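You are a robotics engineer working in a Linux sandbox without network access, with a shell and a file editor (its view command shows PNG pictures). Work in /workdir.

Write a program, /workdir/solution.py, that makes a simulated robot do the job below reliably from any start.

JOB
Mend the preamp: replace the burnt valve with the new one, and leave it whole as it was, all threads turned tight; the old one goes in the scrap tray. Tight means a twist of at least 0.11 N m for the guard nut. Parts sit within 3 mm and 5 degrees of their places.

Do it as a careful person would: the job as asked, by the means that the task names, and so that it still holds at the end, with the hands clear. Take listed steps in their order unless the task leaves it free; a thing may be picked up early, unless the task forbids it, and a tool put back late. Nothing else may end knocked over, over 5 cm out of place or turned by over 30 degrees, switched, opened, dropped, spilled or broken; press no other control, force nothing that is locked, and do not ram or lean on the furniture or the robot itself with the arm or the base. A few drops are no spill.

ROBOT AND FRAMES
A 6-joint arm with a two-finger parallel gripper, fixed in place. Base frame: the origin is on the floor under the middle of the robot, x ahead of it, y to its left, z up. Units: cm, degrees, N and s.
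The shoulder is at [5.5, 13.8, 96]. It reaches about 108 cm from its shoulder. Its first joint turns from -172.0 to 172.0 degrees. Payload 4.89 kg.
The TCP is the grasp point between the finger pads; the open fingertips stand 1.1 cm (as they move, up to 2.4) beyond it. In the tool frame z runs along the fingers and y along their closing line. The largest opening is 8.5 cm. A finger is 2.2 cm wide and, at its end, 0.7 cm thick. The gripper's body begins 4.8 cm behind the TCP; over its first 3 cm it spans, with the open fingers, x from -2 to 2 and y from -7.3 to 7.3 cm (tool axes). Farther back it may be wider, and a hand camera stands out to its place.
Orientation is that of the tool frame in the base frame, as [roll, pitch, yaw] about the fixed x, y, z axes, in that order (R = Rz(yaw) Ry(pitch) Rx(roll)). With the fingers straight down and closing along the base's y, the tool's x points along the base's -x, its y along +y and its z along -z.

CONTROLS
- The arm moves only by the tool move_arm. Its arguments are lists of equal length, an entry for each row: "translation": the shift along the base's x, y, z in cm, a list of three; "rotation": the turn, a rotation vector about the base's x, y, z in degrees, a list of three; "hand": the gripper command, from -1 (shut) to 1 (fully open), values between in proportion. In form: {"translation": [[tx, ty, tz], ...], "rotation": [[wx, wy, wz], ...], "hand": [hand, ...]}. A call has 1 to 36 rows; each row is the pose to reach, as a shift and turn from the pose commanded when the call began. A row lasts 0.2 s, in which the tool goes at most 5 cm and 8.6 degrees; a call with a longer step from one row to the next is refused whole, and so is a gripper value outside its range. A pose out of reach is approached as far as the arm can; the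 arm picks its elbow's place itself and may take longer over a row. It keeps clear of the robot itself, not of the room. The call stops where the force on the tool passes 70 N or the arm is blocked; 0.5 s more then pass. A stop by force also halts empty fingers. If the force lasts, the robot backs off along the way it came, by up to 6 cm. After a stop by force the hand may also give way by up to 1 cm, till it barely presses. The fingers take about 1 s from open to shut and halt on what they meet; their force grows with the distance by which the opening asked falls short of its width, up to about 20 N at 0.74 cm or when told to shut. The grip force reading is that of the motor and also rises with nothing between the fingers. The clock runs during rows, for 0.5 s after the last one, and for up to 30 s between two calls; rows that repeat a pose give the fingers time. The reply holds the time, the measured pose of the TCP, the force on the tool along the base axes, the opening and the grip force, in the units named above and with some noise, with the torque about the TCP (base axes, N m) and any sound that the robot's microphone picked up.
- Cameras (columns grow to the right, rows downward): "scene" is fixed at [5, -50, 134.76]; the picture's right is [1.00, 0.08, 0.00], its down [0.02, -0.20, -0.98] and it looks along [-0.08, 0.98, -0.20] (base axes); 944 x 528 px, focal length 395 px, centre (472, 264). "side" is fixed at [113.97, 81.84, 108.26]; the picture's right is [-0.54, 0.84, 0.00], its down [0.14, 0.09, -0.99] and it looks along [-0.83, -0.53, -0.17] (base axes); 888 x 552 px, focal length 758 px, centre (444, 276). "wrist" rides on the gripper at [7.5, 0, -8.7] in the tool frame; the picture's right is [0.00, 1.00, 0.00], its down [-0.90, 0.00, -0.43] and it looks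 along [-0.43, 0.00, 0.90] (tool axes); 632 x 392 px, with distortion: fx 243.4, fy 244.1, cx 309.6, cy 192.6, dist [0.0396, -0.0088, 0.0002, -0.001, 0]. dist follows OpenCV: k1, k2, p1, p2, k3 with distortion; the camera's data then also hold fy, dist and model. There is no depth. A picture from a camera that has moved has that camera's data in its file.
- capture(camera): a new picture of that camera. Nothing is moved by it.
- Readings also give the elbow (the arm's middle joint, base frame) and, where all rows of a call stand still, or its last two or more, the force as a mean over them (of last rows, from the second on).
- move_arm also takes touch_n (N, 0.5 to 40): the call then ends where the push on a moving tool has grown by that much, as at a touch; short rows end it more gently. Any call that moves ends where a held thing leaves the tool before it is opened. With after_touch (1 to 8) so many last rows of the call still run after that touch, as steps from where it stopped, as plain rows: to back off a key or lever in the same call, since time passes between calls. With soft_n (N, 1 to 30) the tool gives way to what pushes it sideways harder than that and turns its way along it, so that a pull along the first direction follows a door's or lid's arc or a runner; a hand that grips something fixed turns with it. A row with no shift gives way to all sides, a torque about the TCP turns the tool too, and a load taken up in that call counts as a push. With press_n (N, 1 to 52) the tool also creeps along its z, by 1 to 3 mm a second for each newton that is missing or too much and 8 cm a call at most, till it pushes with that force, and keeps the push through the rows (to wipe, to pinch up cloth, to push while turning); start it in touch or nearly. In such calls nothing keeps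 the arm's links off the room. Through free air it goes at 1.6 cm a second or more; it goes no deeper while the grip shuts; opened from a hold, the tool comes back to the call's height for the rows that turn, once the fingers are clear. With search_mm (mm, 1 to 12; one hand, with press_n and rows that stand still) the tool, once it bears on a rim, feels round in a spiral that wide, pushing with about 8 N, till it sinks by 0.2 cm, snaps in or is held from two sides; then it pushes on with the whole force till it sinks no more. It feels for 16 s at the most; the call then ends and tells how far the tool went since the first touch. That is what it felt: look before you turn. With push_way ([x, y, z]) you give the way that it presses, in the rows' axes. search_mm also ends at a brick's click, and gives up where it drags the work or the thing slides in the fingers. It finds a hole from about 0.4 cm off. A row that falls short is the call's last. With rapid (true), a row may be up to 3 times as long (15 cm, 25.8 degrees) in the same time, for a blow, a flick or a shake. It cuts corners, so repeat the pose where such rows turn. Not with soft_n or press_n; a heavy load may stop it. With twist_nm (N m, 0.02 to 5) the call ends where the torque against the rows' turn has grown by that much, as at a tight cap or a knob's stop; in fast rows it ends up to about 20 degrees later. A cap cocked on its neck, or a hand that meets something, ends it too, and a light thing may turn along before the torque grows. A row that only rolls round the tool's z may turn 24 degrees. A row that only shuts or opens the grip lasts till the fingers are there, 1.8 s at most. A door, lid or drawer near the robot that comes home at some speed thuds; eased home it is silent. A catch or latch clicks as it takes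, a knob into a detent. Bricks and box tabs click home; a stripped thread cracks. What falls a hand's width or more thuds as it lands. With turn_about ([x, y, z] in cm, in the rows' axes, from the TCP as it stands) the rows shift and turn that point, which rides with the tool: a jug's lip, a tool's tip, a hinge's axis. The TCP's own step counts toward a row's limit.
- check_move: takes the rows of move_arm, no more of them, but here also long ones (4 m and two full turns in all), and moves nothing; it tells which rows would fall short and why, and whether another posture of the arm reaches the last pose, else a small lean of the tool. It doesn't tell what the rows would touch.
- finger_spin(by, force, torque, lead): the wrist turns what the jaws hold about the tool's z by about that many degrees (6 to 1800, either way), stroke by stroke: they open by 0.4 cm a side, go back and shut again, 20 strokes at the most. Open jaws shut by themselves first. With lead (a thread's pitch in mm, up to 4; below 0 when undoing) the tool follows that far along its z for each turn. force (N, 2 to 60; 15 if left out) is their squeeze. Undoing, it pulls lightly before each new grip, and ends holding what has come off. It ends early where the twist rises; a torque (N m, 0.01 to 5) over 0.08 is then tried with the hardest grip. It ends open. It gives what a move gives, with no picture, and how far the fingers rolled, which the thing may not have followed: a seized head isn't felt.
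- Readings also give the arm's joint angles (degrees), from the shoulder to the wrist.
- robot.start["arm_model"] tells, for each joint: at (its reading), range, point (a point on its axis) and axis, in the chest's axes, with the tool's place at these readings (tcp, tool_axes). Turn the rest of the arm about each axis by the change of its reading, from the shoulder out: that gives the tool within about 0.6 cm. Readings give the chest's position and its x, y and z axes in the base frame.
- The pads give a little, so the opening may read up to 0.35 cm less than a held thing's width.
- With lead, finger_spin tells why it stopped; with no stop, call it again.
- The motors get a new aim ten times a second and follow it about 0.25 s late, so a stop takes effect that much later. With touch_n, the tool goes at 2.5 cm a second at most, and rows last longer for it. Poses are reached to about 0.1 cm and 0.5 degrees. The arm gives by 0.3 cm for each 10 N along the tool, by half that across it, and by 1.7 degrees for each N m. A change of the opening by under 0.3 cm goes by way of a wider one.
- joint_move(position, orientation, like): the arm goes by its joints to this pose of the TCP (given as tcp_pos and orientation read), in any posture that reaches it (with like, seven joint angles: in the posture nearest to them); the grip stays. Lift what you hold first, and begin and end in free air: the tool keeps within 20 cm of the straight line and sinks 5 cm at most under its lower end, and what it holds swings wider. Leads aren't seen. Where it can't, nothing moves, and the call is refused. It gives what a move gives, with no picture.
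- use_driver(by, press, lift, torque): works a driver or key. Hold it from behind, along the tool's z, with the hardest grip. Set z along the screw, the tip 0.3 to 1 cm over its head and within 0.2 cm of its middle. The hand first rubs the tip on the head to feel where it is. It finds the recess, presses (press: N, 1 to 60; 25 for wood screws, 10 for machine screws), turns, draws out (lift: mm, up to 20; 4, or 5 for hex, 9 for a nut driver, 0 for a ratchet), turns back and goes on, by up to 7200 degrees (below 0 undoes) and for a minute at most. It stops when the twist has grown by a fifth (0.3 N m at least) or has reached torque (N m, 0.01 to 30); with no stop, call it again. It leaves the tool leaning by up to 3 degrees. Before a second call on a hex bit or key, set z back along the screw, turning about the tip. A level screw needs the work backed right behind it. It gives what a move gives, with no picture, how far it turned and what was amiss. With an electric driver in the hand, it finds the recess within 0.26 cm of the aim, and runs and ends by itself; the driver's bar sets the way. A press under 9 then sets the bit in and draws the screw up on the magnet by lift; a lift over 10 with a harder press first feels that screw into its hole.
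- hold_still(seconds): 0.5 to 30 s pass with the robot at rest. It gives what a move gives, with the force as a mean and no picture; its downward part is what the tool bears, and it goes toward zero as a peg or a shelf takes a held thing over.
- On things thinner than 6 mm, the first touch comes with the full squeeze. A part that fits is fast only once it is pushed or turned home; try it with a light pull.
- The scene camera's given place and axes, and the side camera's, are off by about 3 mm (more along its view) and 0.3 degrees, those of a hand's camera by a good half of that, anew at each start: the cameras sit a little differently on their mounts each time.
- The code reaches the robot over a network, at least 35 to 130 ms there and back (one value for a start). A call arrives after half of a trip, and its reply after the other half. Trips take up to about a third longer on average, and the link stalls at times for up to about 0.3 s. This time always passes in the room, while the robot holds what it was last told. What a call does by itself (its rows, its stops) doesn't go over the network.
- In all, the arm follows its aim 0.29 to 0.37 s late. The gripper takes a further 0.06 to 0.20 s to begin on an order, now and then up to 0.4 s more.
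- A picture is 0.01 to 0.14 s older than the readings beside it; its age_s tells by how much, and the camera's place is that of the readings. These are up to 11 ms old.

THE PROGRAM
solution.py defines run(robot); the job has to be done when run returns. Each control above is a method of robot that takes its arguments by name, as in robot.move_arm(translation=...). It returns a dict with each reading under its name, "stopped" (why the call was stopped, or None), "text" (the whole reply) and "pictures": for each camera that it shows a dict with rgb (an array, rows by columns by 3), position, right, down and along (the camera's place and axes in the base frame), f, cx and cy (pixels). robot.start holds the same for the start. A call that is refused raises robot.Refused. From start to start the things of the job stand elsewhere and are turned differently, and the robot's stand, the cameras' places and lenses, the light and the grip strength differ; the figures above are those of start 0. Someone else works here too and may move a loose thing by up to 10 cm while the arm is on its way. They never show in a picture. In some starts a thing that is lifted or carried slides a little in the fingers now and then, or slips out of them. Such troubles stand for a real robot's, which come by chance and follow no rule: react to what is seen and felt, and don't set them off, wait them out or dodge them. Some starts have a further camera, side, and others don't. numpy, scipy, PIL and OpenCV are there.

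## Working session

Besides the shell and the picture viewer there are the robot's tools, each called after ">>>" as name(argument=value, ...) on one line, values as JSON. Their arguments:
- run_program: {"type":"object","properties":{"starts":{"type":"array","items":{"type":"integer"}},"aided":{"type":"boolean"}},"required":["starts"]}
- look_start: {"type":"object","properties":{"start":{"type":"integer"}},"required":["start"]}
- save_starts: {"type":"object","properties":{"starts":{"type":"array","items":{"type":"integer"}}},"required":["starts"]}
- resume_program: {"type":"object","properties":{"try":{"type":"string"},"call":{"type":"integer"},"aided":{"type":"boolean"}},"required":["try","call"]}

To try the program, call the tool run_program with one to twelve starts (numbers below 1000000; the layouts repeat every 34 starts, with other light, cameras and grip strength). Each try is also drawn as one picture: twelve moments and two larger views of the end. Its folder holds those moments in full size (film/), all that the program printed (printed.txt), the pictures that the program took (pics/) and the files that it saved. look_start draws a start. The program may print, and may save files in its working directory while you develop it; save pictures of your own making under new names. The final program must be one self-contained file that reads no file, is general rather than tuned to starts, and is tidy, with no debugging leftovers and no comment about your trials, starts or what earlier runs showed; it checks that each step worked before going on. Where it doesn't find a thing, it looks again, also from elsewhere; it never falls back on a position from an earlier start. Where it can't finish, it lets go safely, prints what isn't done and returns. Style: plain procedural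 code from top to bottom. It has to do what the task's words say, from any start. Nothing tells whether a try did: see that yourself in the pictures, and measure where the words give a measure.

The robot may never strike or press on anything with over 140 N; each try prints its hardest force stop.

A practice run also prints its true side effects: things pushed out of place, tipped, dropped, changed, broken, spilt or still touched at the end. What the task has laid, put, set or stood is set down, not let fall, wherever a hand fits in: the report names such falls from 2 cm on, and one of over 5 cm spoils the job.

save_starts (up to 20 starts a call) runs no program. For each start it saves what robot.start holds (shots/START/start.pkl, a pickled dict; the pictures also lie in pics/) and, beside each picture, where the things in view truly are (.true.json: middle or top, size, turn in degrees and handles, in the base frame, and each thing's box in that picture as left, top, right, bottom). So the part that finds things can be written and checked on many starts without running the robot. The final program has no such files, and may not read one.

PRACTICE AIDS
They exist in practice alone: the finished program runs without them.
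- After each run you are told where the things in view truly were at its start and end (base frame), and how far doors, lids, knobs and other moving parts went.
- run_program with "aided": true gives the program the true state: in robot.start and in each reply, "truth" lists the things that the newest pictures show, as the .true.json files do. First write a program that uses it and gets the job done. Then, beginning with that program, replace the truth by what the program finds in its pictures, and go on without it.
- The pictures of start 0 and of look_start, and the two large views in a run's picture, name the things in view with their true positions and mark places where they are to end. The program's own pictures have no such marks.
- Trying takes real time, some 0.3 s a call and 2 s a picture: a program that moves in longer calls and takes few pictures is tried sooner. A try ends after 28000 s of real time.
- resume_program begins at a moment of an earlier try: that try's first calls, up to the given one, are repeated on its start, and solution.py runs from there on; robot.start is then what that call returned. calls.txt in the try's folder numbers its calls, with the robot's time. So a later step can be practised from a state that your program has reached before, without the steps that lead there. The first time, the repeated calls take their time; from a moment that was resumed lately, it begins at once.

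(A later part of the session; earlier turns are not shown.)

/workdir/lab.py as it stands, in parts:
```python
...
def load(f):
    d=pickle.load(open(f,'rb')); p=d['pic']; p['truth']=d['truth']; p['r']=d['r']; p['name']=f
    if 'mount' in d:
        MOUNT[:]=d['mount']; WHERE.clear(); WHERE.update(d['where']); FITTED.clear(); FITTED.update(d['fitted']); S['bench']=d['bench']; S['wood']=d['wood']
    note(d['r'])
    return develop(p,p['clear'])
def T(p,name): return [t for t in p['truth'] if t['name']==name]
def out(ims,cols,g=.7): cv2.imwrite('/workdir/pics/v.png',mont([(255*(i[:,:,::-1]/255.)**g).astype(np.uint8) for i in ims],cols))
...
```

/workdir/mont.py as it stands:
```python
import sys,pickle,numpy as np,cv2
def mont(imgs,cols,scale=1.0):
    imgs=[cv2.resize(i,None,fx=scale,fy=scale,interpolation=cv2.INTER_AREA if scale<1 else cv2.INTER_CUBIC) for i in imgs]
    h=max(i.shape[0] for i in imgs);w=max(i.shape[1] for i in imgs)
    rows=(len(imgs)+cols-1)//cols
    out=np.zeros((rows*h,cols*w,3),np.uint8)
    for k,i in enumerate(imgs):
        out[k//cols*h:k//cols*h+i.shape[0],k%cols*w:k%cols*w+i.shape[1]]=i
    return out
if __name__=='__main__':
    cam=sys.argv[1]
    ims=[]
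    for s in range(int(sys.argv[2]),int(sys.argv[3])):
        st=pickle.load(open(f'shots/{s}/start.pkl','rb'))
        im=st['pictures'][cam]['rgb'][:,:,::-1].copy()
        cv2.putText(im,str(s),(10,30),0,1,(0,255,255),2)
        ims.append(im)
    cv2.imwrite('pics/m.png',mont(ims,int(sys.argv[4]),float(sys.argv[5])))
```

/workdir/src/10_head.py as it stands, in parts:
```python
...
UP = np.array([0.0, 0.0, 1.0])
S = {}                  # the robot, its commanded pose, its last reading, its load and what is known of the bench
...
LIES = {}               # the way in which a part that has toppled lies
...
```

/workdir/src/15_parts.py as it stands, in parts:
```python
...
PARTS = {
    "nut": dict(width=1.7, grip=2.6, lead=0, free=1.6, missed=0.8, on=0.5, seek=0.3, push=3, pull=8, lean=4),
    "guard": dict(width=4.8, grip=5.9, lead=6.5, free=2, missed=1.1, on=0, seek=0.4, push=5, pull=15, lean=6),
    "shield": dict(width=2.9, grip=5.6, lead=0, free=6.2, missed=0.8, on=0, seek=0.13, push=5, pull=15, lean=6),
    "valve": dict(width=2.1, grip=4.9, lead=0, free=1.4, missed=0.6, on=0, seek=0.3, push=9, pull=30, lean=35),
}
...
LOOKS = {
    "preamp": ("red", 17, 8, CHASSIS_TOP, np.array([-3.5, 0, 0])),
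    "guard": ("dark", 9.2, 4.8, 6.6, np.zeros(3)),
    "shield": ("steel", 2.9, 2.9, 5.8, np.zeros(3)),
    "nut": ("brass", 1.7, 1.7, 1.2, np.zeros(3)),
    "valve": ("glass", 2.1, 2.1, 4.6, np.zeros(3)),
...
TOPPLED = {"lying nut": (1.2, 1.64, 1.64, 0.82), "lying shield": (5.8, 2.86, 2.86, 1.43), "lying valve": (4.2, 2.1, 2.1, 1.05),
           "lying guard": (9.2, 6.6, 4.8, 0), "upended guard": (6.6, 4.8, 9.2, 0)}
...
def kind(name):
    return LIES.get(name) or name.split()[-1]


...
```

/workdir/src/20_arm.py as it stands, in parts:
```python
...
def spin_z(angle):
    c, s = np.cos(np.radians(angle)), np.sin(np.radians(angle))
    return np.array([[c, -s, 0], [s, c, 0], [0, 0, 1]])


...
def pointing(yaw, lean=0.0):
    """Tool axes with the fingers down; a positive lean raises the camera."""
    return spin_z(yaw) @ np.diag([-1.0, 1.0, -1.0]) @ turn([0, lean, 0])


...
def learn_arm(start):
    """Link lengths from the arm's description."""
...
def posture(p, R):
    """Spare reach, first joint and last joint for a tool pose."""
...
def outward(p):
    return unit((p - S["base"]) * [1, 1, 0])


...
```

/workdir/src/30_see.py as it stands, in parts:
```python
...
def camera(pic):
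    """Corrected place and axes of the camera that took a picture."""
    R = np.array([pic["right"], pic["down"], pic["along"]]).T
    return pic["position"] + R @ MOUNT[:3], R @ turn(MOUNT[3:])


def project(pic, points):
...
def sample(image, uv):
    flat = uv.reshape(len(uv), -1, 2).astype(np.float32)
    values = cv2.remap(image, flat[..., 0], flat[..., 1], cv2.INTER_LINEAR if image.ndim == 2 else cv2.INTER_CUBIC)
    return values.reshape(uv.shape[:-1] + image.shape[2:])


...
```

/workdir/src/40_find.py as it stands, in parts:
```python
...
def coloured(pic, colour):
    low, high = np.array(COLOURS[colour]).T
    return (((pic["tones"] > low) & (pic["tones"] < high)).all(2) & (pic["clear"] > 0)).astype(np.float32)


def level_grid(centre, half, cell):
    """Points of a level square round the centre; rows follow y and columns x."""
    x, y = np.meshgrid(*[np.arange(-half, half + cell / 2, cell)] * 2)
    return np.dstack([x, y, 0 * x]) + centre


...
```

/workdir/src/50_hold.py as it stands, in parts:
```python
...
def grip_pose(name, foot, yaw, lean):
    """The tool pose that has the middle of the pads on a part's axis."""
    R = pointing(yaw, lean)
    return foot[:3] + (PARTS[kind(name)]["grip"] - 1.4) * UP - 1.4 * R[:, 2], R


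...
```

```bash
cd /workdir; cat lab.py v3.py fl.py sm.py; ls runs | tail -20; cat > t23.py <<'E'
import pickle, numpy as np
exec(open('lab.py').read()) if False else None
src=''.join(open(f'src/{f}').read() for f in sorted(__import__('os').listdir('src')) if f.endswith('.py'))
exec(src)
st=pickle.load(open('shots/0/start.pkl','rb')); learn_arm(st); S['bench']=76.0; S['load']=None
print({k:v for k,v in S.items()}); print(st['arm_model']['range'])
for way in TOPPLED:
    name=way.split()[1]; LIES[name]=way
    for r in (55,70,80,86):
        place=S['base']+spin_z(35)@[r,0,0]; place[2]=76
        row=''
        for yaw0 in range(0,360,10):
            pose=np.r_[place,yaw0]
            _, length, width, height, _ = LOOKS[kind(name)]
            along, lean = spin_z(pose[3])[:, 0], 45 if height <= length else -45
            yaw = pose[3] + 180 * (lean < 0)
            pads = pose[:3] + max(length / 2 - 1.5, 0.3) * along + max(height - 1.5, 1.7) * UP
            foot = pads - (PARTS[kind(name)]["grip"] - 1.4) * UP
            p,R=grip_pose(name,foot,yaw,lean)
            sp,first,last=posture(p+1.2*UP,R)
            wrist = p[2] - S["hand"] * R[2, 2] - S["wrist"] * max(0, R[:, 2] @ outward(p))
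            row+= 'R' if sp<.15 else 'L' if abs(last)>168 else 'w' if wrist<76+17.2 else '.'
        print(f'{way:14s}',r,row, round(posture(place,pointing(0))[1]))
E
python3 t23.py
```

```text
import pickle,glob,numpy as np,cv2,time
np.set_printoptions(precision=3,suppress=True,linewidth=170)
for f in sorted(glob.glob('/workdir/src/*.py')): exec(compile(open(f).read(),f,'exec'),globals())
from mont import mont
S.update(base=np.array([5.98,0,95.99]),span=81.704,side=13.4,wrist=10.0,hand=24.2,load=None,heard='')
def load(f):
    d=pickle.load(open(f,'rb')); p=d['pic']; p['truth']=d['truth']; p['r']=d['r']; p['name']=f
    if 'mount' in d:
        MOUNT[:]=d['mount']; WHERE.clear(); WHERE.update(d['where']); FITTED.clear(); FITTED.update(d['fitted']); S['bench']=d['bench']; S['wood']=d['wood']
    note(d['r'])
    return develop(p,p['clear'])
def T(p,name): return [t for t in p['truth'] if t['name']==name]
def out(ims,cols,g=.7): cv2.imwrite('/workdir/pics/v.png',mont([(255*(i[:,:,::-1]/255.)**g).astype(np.uint8) for i in ims],cols))
def draw(pose,size=300,txt=''):
    found,left=S['dbg']; ims=[]
    for p,pts,uv,n,w in found:
        q=project(p,placed(pts,pose)); c=(q.max(0)+q.min(0))/2; h=np.abs(q-c).max()*1.15+10; o=c-h; s=size/h/2
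        im=cv2.warpAffine(p['rgb'],np.array([[s,0,-o[0]*s],[0,s,-o[1]*s]]),(size,size),flags=cv2.INTER_CUBIC)
        for a,b,ww in zip(q,uv,w):
            cv2.circle(im,tuple(((a-o)*s*16).astype(int)),16,(0,255,0) if ww>.3 and np.linalg.norm(a-b)<.5 else (255,0,0) if ww>.3 else (0,0,255),-1,cv2.LINE_AA,4)
        cv2.putText(im,txt,(3,14),0,.45,(255,255,0),1); ims.append(im)
    return ims
import sys,pickle,cv2,numpy as np,os
from mont import mont
cols=int(sys.argv[1]);sc=float(sys.argv[2]);ims=[];G=float(os.environ.get('G',.7))
for f in sys.argv[3:]:
    p=pickle.load(open(f,'rb'))['pic']; im=(255*(p['rgb'][:,:,::-1]/255.)**G).astype(np.uint8)
    cv2.drawContours(im,cv2.findContours(p['clear'],cv2.RETR_LIST,cv2.CHAIN_APPROX_NONE)[0],-1,(0,255,0),1)
    im=cv2.resize(im,None,fx=sc,fy=sc,interpolation=cv2.INTER_AREA)
    cv2.putText(im,f.replace('runs/','').replace('.pkl','').replace('start',''),(5,16),0,.5,(0,255,255),1); ims.append(im)
cv2.imwrite('pics/v.png',mont(ims,cols))
import sys,re
for d in sys.argv[1:]:
    print('#####',d); on=False; last=''
    for l in open(d+'/log.txt'):
        if 'DROP' in l: on=True; first=True
        if 'STEP' in l: on=False
        if not on: continue
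        l=re.sub(r'\s+',' ',l.strip())
        if 'fallen [' in l:
            if first: print('   ',l[l.index('TRUE'):]); first=False
        elif re.search(r'!!!|find_fallen|upside_down|tip_over|bring_out|in_tray|-> False',l) and 'is_there' not in l and 'Lost' not in l:
            l=re.sub(r'(find_fallen|tip_over|bring_out|upside_down) [a-z ]+\[.*?\]',r'\1',l); print('   ',l[:110]); first='tip_over' in l or first
"""compact summary of runs"""
import sys,re,glob,numpy as np
for d in sys.argv[1:]:
    out=[]; cur=''
    for l in open(d+'/log.txt'):
        t=l.split()[0] if l.split() else ''
        if 'STEP' in l:
            out.append(cur); k=l.split('STEP')[1].split(' call')[0].strip(); cur=f" | {k.replace('take_off:','-').replace('put_on:','+').replace(' nut','').replace(' valve','')}"
        elif '!!!' in l: cur+=f' [{t} '+l.split('!!!')[1].strip()[:60]+']'
        elif 'MOVED' in l: cur+=' '+l[l.index('MOVED'):].strip()
        elif 'follow_slide' in l:
            a,b=re.findall(r'\[(.*?)\]',l); cur+=f" s{float(b.split()[2])-float(a.split()[2]):+.2f}"
        elif 'TOUCH' in l and 'foot [' in l and '+' in cur[:5]:
            f=re.search(r'foot \[(.*?)\]',l).group(1).split(); cur+=f" {float(f[2]):.2f}".replace('0.','.')+('S' if 'snap' in l else '')+('P' if 'pop' in l else '')
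        elif re.search(r'\*.*(thud|crack|pop)',l) and 'burnt' not in cur: cur+=f' <{t} '+re.search(r'thud|crack|pop',l).group(0)+'>'
        elif re.search(r'(straddle|take_up|set_down|still_there|seen_on_seat|feel_in) .*-> False',l): cur+=f' !{re.search("straddle|take_up|set_down|still_there|seen_on_seat|feel_in",l).group(0)}@{t}'
        elif re.search(r'inspect .*-> None',l): cur+=f' ?{l.split()[2]}@{t}'
        elif 'END' in l: cur+=f' END {t}'
    print(d[5:],''.join(out)+cur)
029_start8
029_start9
030_start10
030_start13
030_start14
030_start16
030_start17
030_start18
030_start19
030_start36
030_start41
030_start43
030_start46
030_start49
031_start0
031_start14
031_start2
031_start4
031_start5
031_start7
{'base': array([6.010e+00, 1.000e-02, 9.599e+01]), 'span': np.float64(81.70576148857464), 'side': np.float64(13.400353999999998), 'wrist': np.float64(10.003581999999998), 'hand': np.float64(24.200999999999997), 'bench': 76.0, 'load': None}
[[-170.0, 170.0], [-95.0, 112.0], [0.0, 0.0], [2.0, 164.0], [-66.0, 273.0], [-170.0, 170.0], [-175.0, 175.0]]
lying nut      55 LLLLL..........wwwwwwwwwwwwww....... 21
lying nut      70 .LLLL..........wwwwwwwwwwwwww....... 24
lying nut      80 RRRRRRRRRR.....wwwwwwwwwwwwww.....RR 25
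lying nut      86 RRRRRRRRRRRR...wwwwwwwwwwwwww...RRRR 26
lying shield   55 ...............wwwwwLLwwwwwww....... 21
lying shield   70 ...RR..........wwwwwLLwwwwwww....... 24
lying shield   80 RRRRRRRRRR.....wwwwwLLwwwwwww.....RR 25
lying shield   86 RRRRRRRRRRRR...wwwwwLLwwwwwww...RRRR 26
lying valve    55 ...............wwwwLLLwwwwwww....... 21
lying valve    70 ...............wwwwwLLwwwwwww....... 24
lying valve    80 RRRRRRRRRR.....wwwwwLLwwwwwww.....RR 25
lying valve    86 RRRRRRRRRRRR...wwwwwLLwwwwwww...RRRR 26
lying guard    55 .................wwwLLwwwww......... 21
lying guard    70 .RRRRRR..........wwwLLwwwww......... 24
lying guard    80 RRRRRRRRRR.......wwwLLwwwww......RRR 25
lying guard    86 RRRRRRRRRRRR.....wwwLLwwwww.....RRRR 26
upended guard  55 LLLLL............................... 21
upended guard  70 .LRRRR.............................. 24
upended guard  80 RRRRRRRRRR.......................RRR 25
upended guard  86 RRRRRRRRRRRR....................RRRR 26
```

View /workdir/start0/pics/000_side.png

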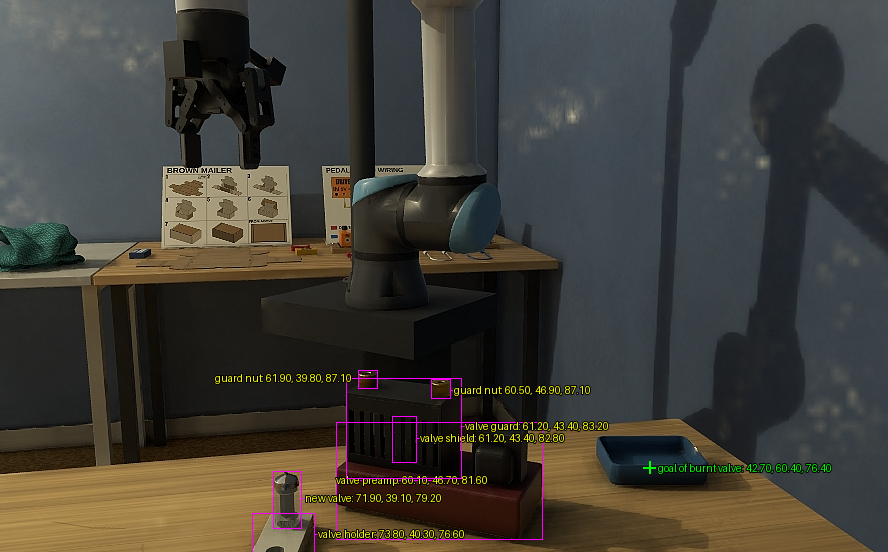

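```bash
cd /workdir; python3 fl.py runs/031_start0 runs/031_start4 | cut -c1-150 | head -90
```

```text
##### runs/031_start0
    293.3 !!! DROP outer nut speed 1.0
    TRUE [([60.5, 46.9, 87.1], -78.0, 0), ([66.9, 30.0, 76.9], 55.0, 90)]
    302.3 find_fallen -> [ 67.02 30.05 75.98 145.2 ]
    302.3 tip_over -> False
    347.8 bring_out -> None
    TRUE [([72.7, 24.8, 76.8], 10.0, 90)]
    355.0 find_fallen -> [72.8 24.77 75.98 99.51]
    355.0 tip_over -> False
    396.5 bring_out -> None
    TRUE [([60.5, 46.9, 87.1], -78.0, 0), ([65.3, 27.9, 76.8], 13.0, 90)]
    403.6 find_fallen -> [ 65.33 27.84 75.98 102.06]
    403.6 tip_over -> False
    449.8 bring_out -> None
    TRUE [([72.7, 24.8, 76.8], 10.0, 90)]
    456.7 find_fallen -> [72.8 24.79 75.98 99.37]
    456.7 tip_over -> False
    500.8 bring_out -> None
    TRUE [([60.5, 46.9, 87.1], -78.0, 0), ([65.2, 27.8, 76.8], 13.0, 90)]
    507.7 find_fallen -> [ 65.27 27.76 75.98 102.72]
    507.7 tip_over -> False
    550.5 bring_out -> None
    TRUE [([72.6, 24.8, 76.8], 10.0, 90)]
    557.6 find_fallen -> [ 72.69 24.77 75.98 100.21]
    557.6 tip_over -> False
    599.5 bring_out -> None
    TRUE [([60.5, 46.9, 87.1], -78.0, 0), ([65.3, 28.4, 76.8], 14.0, 90)]
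    606.5 find_fallen -> [ 65.33 28.41 75.98 102.94]
    606.5 tip_over -> False
    639.9 take_up outer nut [ 65.33 28.41 75.98 102.94] 0.00 -> False
    639.9 bring_out -> None
    TRUE [([60.5, 46.9, 87.1], -78.0, 0), ([67.2, 34.8, 76.9], -82.0, 90)]
    647.2 find_fallen -> [ 67.18 35.03 75.98 188.53]
    647.2 tip_over -> False
    698.6 bring_out -> None
    TRUE [([60.5, 46.9, 87.1], -78.0, 0), ([67.7, 25.8, 76.9], 11.0, 90)]
    705.2 find_fallen -> [ 67.69 25.73 75.98 -80.76]
    755.9 tip_over -> True
    755.9 !!! GiveUp the outer nut could not be stood up again
    1037.3 !!! DROP guard speed 1.0
    TRUE [([91.6, 26.4, 78.4], -118.0, 90)]
    1047.2 find_fallen -> [ 91.59 26.37 75.98 -117.87]
    1047.2 tip_over -> False
    1102.4 bring_out -> None
    TRUE [([81.8, 15.8, 78.4], 91.0, 90)]
    1108.9 find_fallen -> [81.8 15.82 75.98 91.23]
    1175.7 tip_over -> True
    TRUE [([47.3, 45.8, 80.6], -114.0, 90)]
    1183.4 find_fallen -> [ 47.31 45.7 75.98 -113.69]
    1234.6 tip_over -> True
    TRUE [([83.7, 18.4, 79.3], 94.0, 180)]
    1319.0 !!! GiveUp the guard was not found after it fell
    1355.0 !!! DROP shield speed 1.0
    TRUE [([76.8, 36.8, 77.4], -90.0, 90)]
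    1375.3 find_fallen -> [76.72 36.74 75.98 0.46]
    1375.3 tip_over -> False
    1384.0 !!! GiveUp there is no way to get at the shield or its place
    1420.5 !!! DROP burnt valve speed 1.0
    1424.0 in_tray -> False
    TRUE [([49.9, 53.1, 77.1], -141.0, 90)]
    1561.0 !!! GiveUp the burnt valve was not found after it fell
    1593.5 !!! DROP new valve speed 3.5
    TRUE [([61.4, 36.8, 78.6], -15.0, 0)]
    1674.1 find_fallen -> [61.48 36.65 75.98 11.5 ]
    1681.4 upside_down -> False
    1820.1 find_fallen -> [61.47 36.87 75.98 11.5 ]
    1827.4 upside_down -> False
    1850.8 !!! GiveUp there is no way to get at the new valve or its place
    1982.6 find_fallen -> [61.48 36.71 75.98 -0. ]
    1989.6 upside_down -> False
    2118.2 find_fallen -> [61.47 36.89 75.98 -0. ]
    2125.8 upside_down -> False
    2190.5 !!! GiveUp the new valve keeps slipping
    2190.5 !!! GiveUp enough
##### runs/031_start4
    287.0 !!! DROP outer nut speed 3.5
    TRUE [([68.6, 45.9, 87.1], -55.0, 0), ([58.0, 51.1, 76.6], 103.0, 0)]
    295.5 find_fallen -> [ 58.1 51.13 75.97 169.7 ]
    308.8 upside_down -> False
    585.7 !!! DROP guard speed 1.0
    TRUE [([77.6, 32.0, 79.3], -53.0, 0)]
    599.1 find_fallen -> [ 77.63 32.05 75.97 -53.1 ]
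    606.8 upside_down -> True
    648.1 tip_over -> True
    TRUE [([90.7, 19.4, 80.6], 94.0, 90)]
    656.2 find_fallen -> [90.75 19.42 75.97 94.5 ]
    656.2 tip_over -> False
    696.9 bring_out -> None
    TRUE [([77.2, 31.0, 80.6], 103.0, 90)]
    704.1 find_fallen -> [ 77.26 30.99 75.97 103.62]
```

```bash
cd /workdir; cat > t24.py <<'E'
# crops round truly fallen parts in the pictures of a run
from lab import *
import sys
pat,want=sys.argv[1],sys.argv[2]; N=int(sys.argv[3]) if len(sys.argv)>3 else 3; ims=[]
for d in sorted(glob.glob(pat)):
    got=[]
    for f in sorted(glob.glob(d+'/*_preamp.pkl')):
        dd=pickle.load(open(f,'rb'))
        for t in dd['truth'] or []:
            if t['name'].endswith(want) and (t['tilt']>20 or (want=='valve' and abs(t['centre'][2]-78.6)<.3)):
                p=load(f); c=np.array(t['centre']); uv=project(p,c[None])[0]; dist=np.linalg.norm(camera(p)[0]-c)
                if p['clear'][int(np.clip(uv[1],0,391)),int(np.clip(uv[0],0,631))]: got.append((dist,f,t,uv))
    seen=[]
    for dist,f,t,uv in sorted(got,key=lambda g:g[0]):
        key=(t['name'],t['tilt']//30,round(dist/10))
        if key in seen or len(seen)>=N: continue
        seen.append(key); p=load(f); h=243*(7 if want=='guard' else 4.5)/dist; s=110/h; o=uv-h
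        im=cv2.warpAffine(p['rgb'],np.array([[s,0,-o[0]*s],[0,s,-o[1]*s]]),(220,220),flags=cv2.INTER_CUBIC)
        cv2.putText(im,f"{f.split('start')[1][:-11]} {t['name'][:5]} t{t['tilt']} d{dist:.0f}",(3,14),0,.45,(255,255,0),1); ims.append(im)
out(ims,6)
E
python3 t24.py 'runs/031_*' valve 4
```

```text
(no output)
```

View /workdir/pics/v.png

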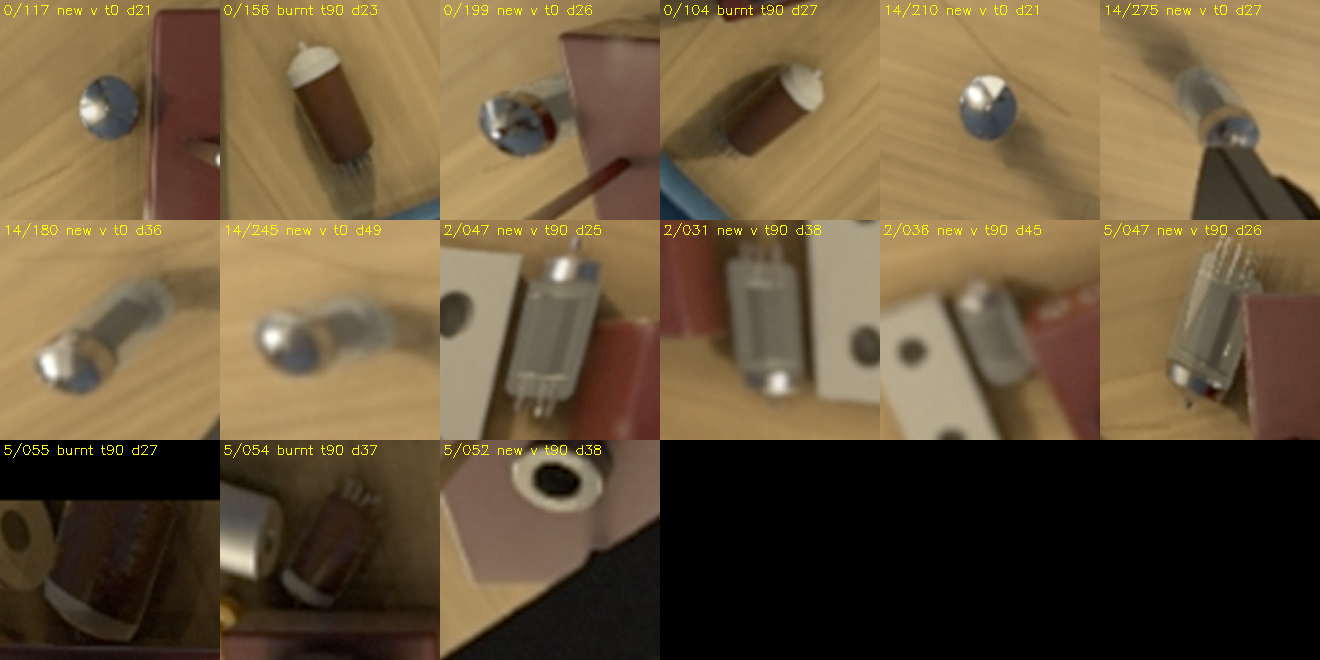

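```bash
cd /workdir; python3 t24.py 'runs/031_*' guard 4; cp pics/v.png pics/g.png; python3 t24.py 'runs/031_*' shield 3; python3 - <<'E'
import cv2,numpy as np
a=cv2.imread('/workdir/pics/g.png');b=cv2.imread('/workdir/pics/v.png'); cv2.imwrite('/workdir/pics/v.png',np.vstack([a,b]))
E
```

```text
(no output)
```

View /workdir/pics/v.png

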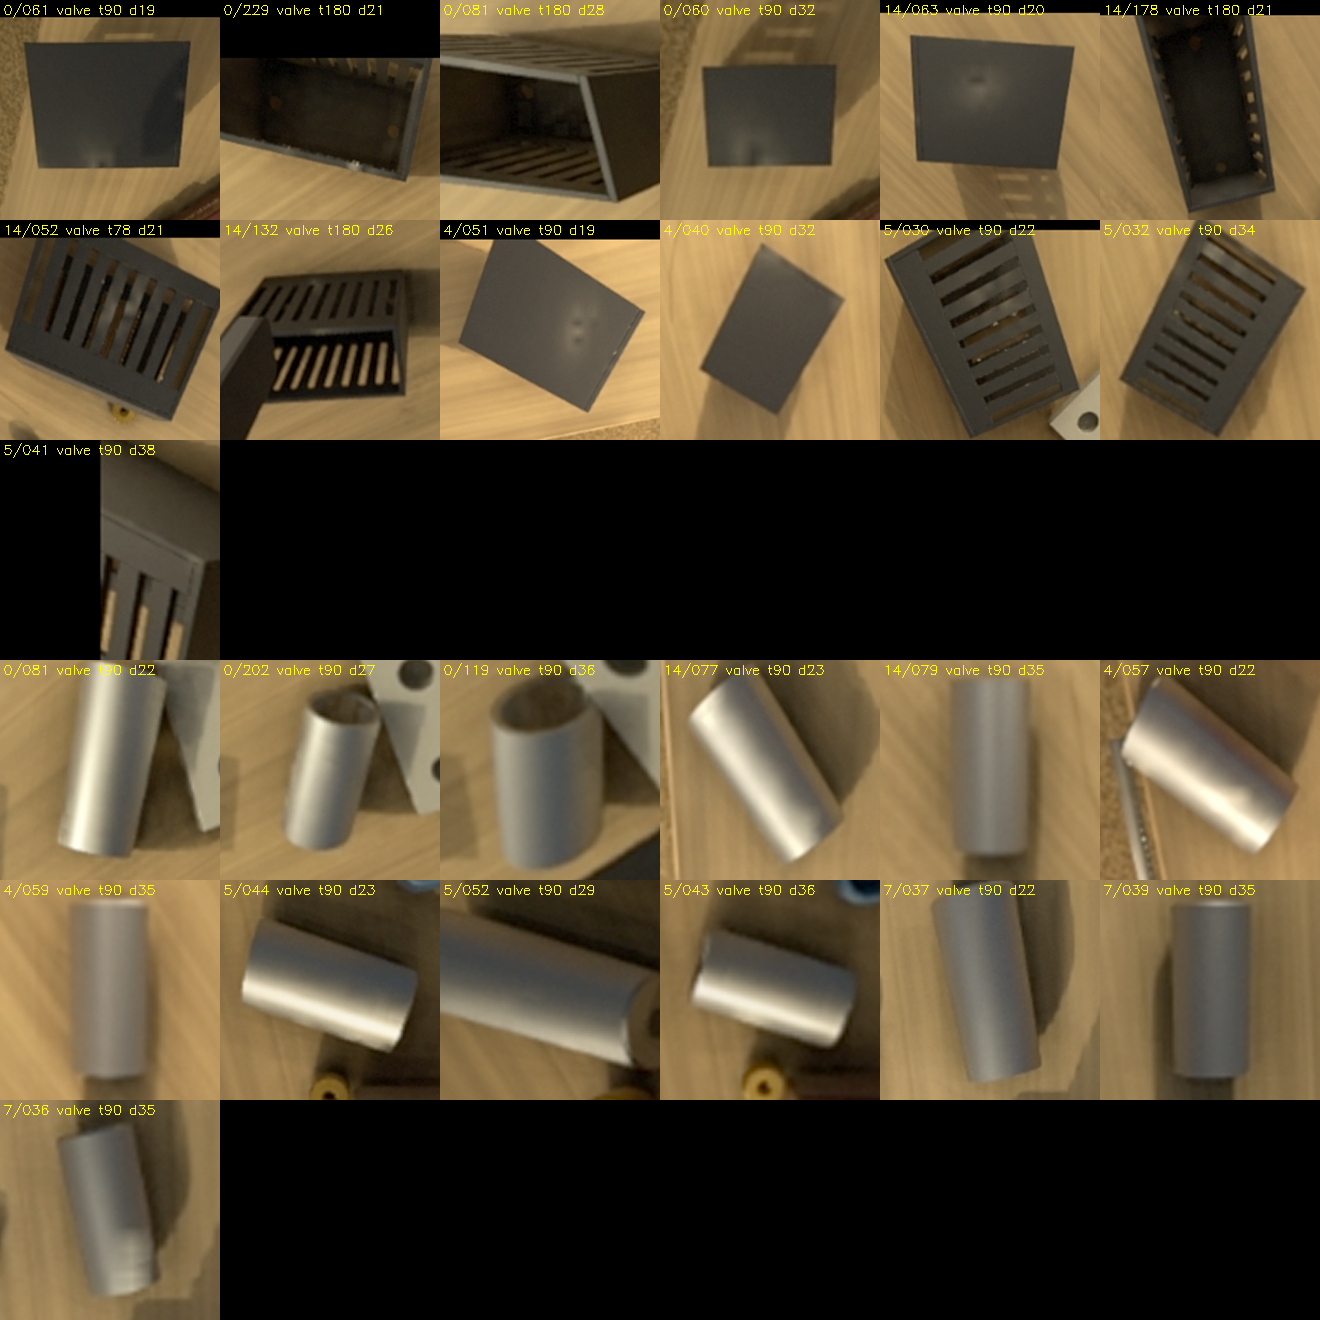

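```bash
cd /workdir; cat > t25.py <<'E'
from lab import *
import re
def tones(f,pts):
    p=load(f); t=sample(p['tones'],project(p,np.array(pts))[None])[0]; 
    print(f[9:],np.percentile(t,[15,50,85],axis=0).T.round(2).tolist(), {c:round(float(sample(coloured(p,c),project(p,np.array(pts))[None]).mean()),2) for c in ('wood','red','dark','glass')})
def tr(f,n):
    return [t for t in pickle.load(open(f,'rb'))['truth'] if t['name']==n][0]
for f,n in (('0/156','burnt valve'),('0/104','burnt valve'),('5/054','burnt valve'),('2/047','new valve'),('5/047','new valve'),('0/117','new valve'),('14/210','new valve')):
    f=f'runs/031_start{f}_preamp.pkl'; t=tr(f,n); c=np.array(t['centre'])+(2*UP if t['tilt']<9 else 0)
    tones(f,level_grid(c,.7,.1).reshape(-1,3))
for f in ('0/229','0/081','14/178','14/132'):
    f=f'runs/031_start{f}_preamp.pkl'; t=tr(f,'valve guard'); print(t['yaw'],end=' ')
    tones(f,level_grid(np.array(t['centre'])+3.3*UP,1.8,.2).reshape(-1,3))
E
python3 t25.py; cat runs/029_*/log.txt runs/030_*/log.txt | grep -o 'share [a-z]* [0-9.]*' | python3 -c "
import sys,collections,numpy as np
d=collections.defaultdict(list)
for l in sys.stdin: _,c,v=l.split(); d[c].append(float(v))
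for c,v in d.items(): print(c,len(v),np.sort(v)[:22], np.median(v))"; grep -n -A12 '1681.4' runs/031_start0/log.txt | cut -c1-170
```

```text
start0/156_preamp.pkl [[0.26, 0.3, 0.34], [-0.04, 0.05, 0.21], [-1.5, -1.3, -1.19]] {'wood': 0.01, 'red': 0.0, 'dark': 0.0, 'glass': 0.0}
start0/104_preamp.pkl [[0.26, 0.29, 0.34], [-0.11, -0.03, 0.09], [-1.8, -1.49, -1.26]] {'wood': 0.0, 'red': 0.18, 'dark': 0.0, 'glass': 0.0}
start5/054_preamp.pkl [[0.12, 0.17, 0.22], [-0.33, -0.21, -0.09], [-1.99, -1.78, -1.73]] {'wood': 0.0, 'red': 0.58, 'dark': 0.0, 'glass': 0.0}
start2/047_preamp.pkl [[-0.2, -0.19, -0.17], [-0.38, -0.36, -0.34], [-0.63, -0.5, -0.46]] {'wood': 0.0, 'red': 0.0, 'dark': 0.27, 'glass': 1.0}
start5/047_preamp.pkl [[-0.2, -0.19, -0.17], [-0.39, -0.36, -0.32], [-0.77, -0.35, -0.16]] {'wood': 0.0, 'red': 0.0, 'dark': 0.28, 'glass': 1.0}
start0/117_preamp.pkl [[-0.36, -0.28, -0.19], [-0.67, -0.58, -0.42], [-0.92, -0.78, 0.02]] {'wood': 0.0, 'red': 0.0, 'dark': 0.33, 'glass': 0.97}
start14/210_preamp.pkl [[-0.37, -0.25, -0.19], [-0.67, -0.52, -0.4], [-0.93, -0.67, 0.4]] {'wood': 0.01, 'red': 0.0, 'dark': 0.21, 'glass': 0.97}
94.0 start0/229_preamp.pkl [[-0.08, -0.02, 0.03], [-0.25, -0.15, -0.01], [-2.56, -2.15, -1.9]] {'wood': 0.0, 'red': 0.0, 'dark': 0.02, 'glass': 0.15}
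94.0 start0/081_preamp.pkl [[0.0, 0.06, 0.12], [-0.17, 0.0, 0.09], [-2.66, -2.22, -1.39]] {'wood': 0.0, 'red': 0.0, 'dark': 0.01, 'glass': 0.02}
-71.0 start14/178_preamp.pkl [[-0.16, -0.12, -0.07], [-0.33, -0.28, -0.22], [-2.28, -2.06, -1.89]] {'wood': 0.01, 'red': 0.0, 'dark': 0.54, 'glass': 0.84}
-71.0 start14/132_preamp.pkl [[-0.08, -0.0, 0.12], [-0.34, -0.09, 0.05], [-2.95, -1.67, -0.54]] {'wood': 0.25, 'red': 0.02, 'dark': 0.08, 'glass': 0.1}
pale 54 [0.86 0.87 0.87 0.88 0.88 0.88 0.88 0.88 0.88 0.88 0.88 0.88 0.89 0.89
 0.89 0.89 0.89 0.89 0.89 0.89 0.89 0.89] 0.9
blue 68 [0.78 0.79 0.79 0.79 0.79 0.81 0.81 0.81 0.82 0.83 0.83 0.83 0.83 0.83
 0.84 0.84 0.84 0.85 0.85 0.85 0.85 0.85] 0.86
red 490 [0.02 0.04 0.04 0.05 0.05 0.05 0.06 0.06 0.06 0.07 0.07 0.08 0.08 0.08
 0.1  0.1  0.11 0.11 0.11 0.12 0.12 0.13] 0.97
brass 99 [0.   0.   0.   0.32 0.83 0.83 0.84 0.84 0.84 0.84 0.84 0.85 0.85 0.85
 0.86 0.86 0.86 0.86 0.86 0.86 0.86 0.86] 0.88
dark 55 [0.   0.   0.   0.02 0.12 0.42 0.49 0.91 0.93 0.94 0.96 0.97 0.97 0.97
 0.97 0.97 0.97 0.97 0.97 0.97 0.97 0.97] 0.98
steel 57 [0.   0.   0.   0.02 0.03 0.03 0.04 0.56 0.61 0.62 0.62 0.63 0.73 0.74
 0.74 0.75 0.75 0.75 0.75 0.75 0.75 0.76] 0.76
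533: 1681.4       pic 134_preamp 
534: 1681.4   upside_down new valve [61.48 36.65 75.98 11.5 ] -> False
535: 1681.4 retrieve new valve -> None
536- 1685.3       pic 135_valve 
537- 1685.3         refine new valve [-0.16  0.2   0.    1.2 ] 0.46
538- 1685.3         share glass 0.82 529
539- 1685.3     is_there [pic] new valve [61.32 36.86 75.98 12.7 ] 0.46 -> False
540- 1685.3   inspect new valve -> None
541- 1688.0       pic 136_valve 
542- 1690.4       pic 137_valve 
543- 1690.4         refine new valve [ 0.02 -0.03  0.    0.  ] 0.55
544- 1690.4         share glass 0.78 529
545- 1690.4     is_there [pic] new valve [61.29 36.85 75.98  0.  ] 0.55 -> False
546- 1690.4   inspect new valve -> None
547- 1693.4       pic 138_valve 
```

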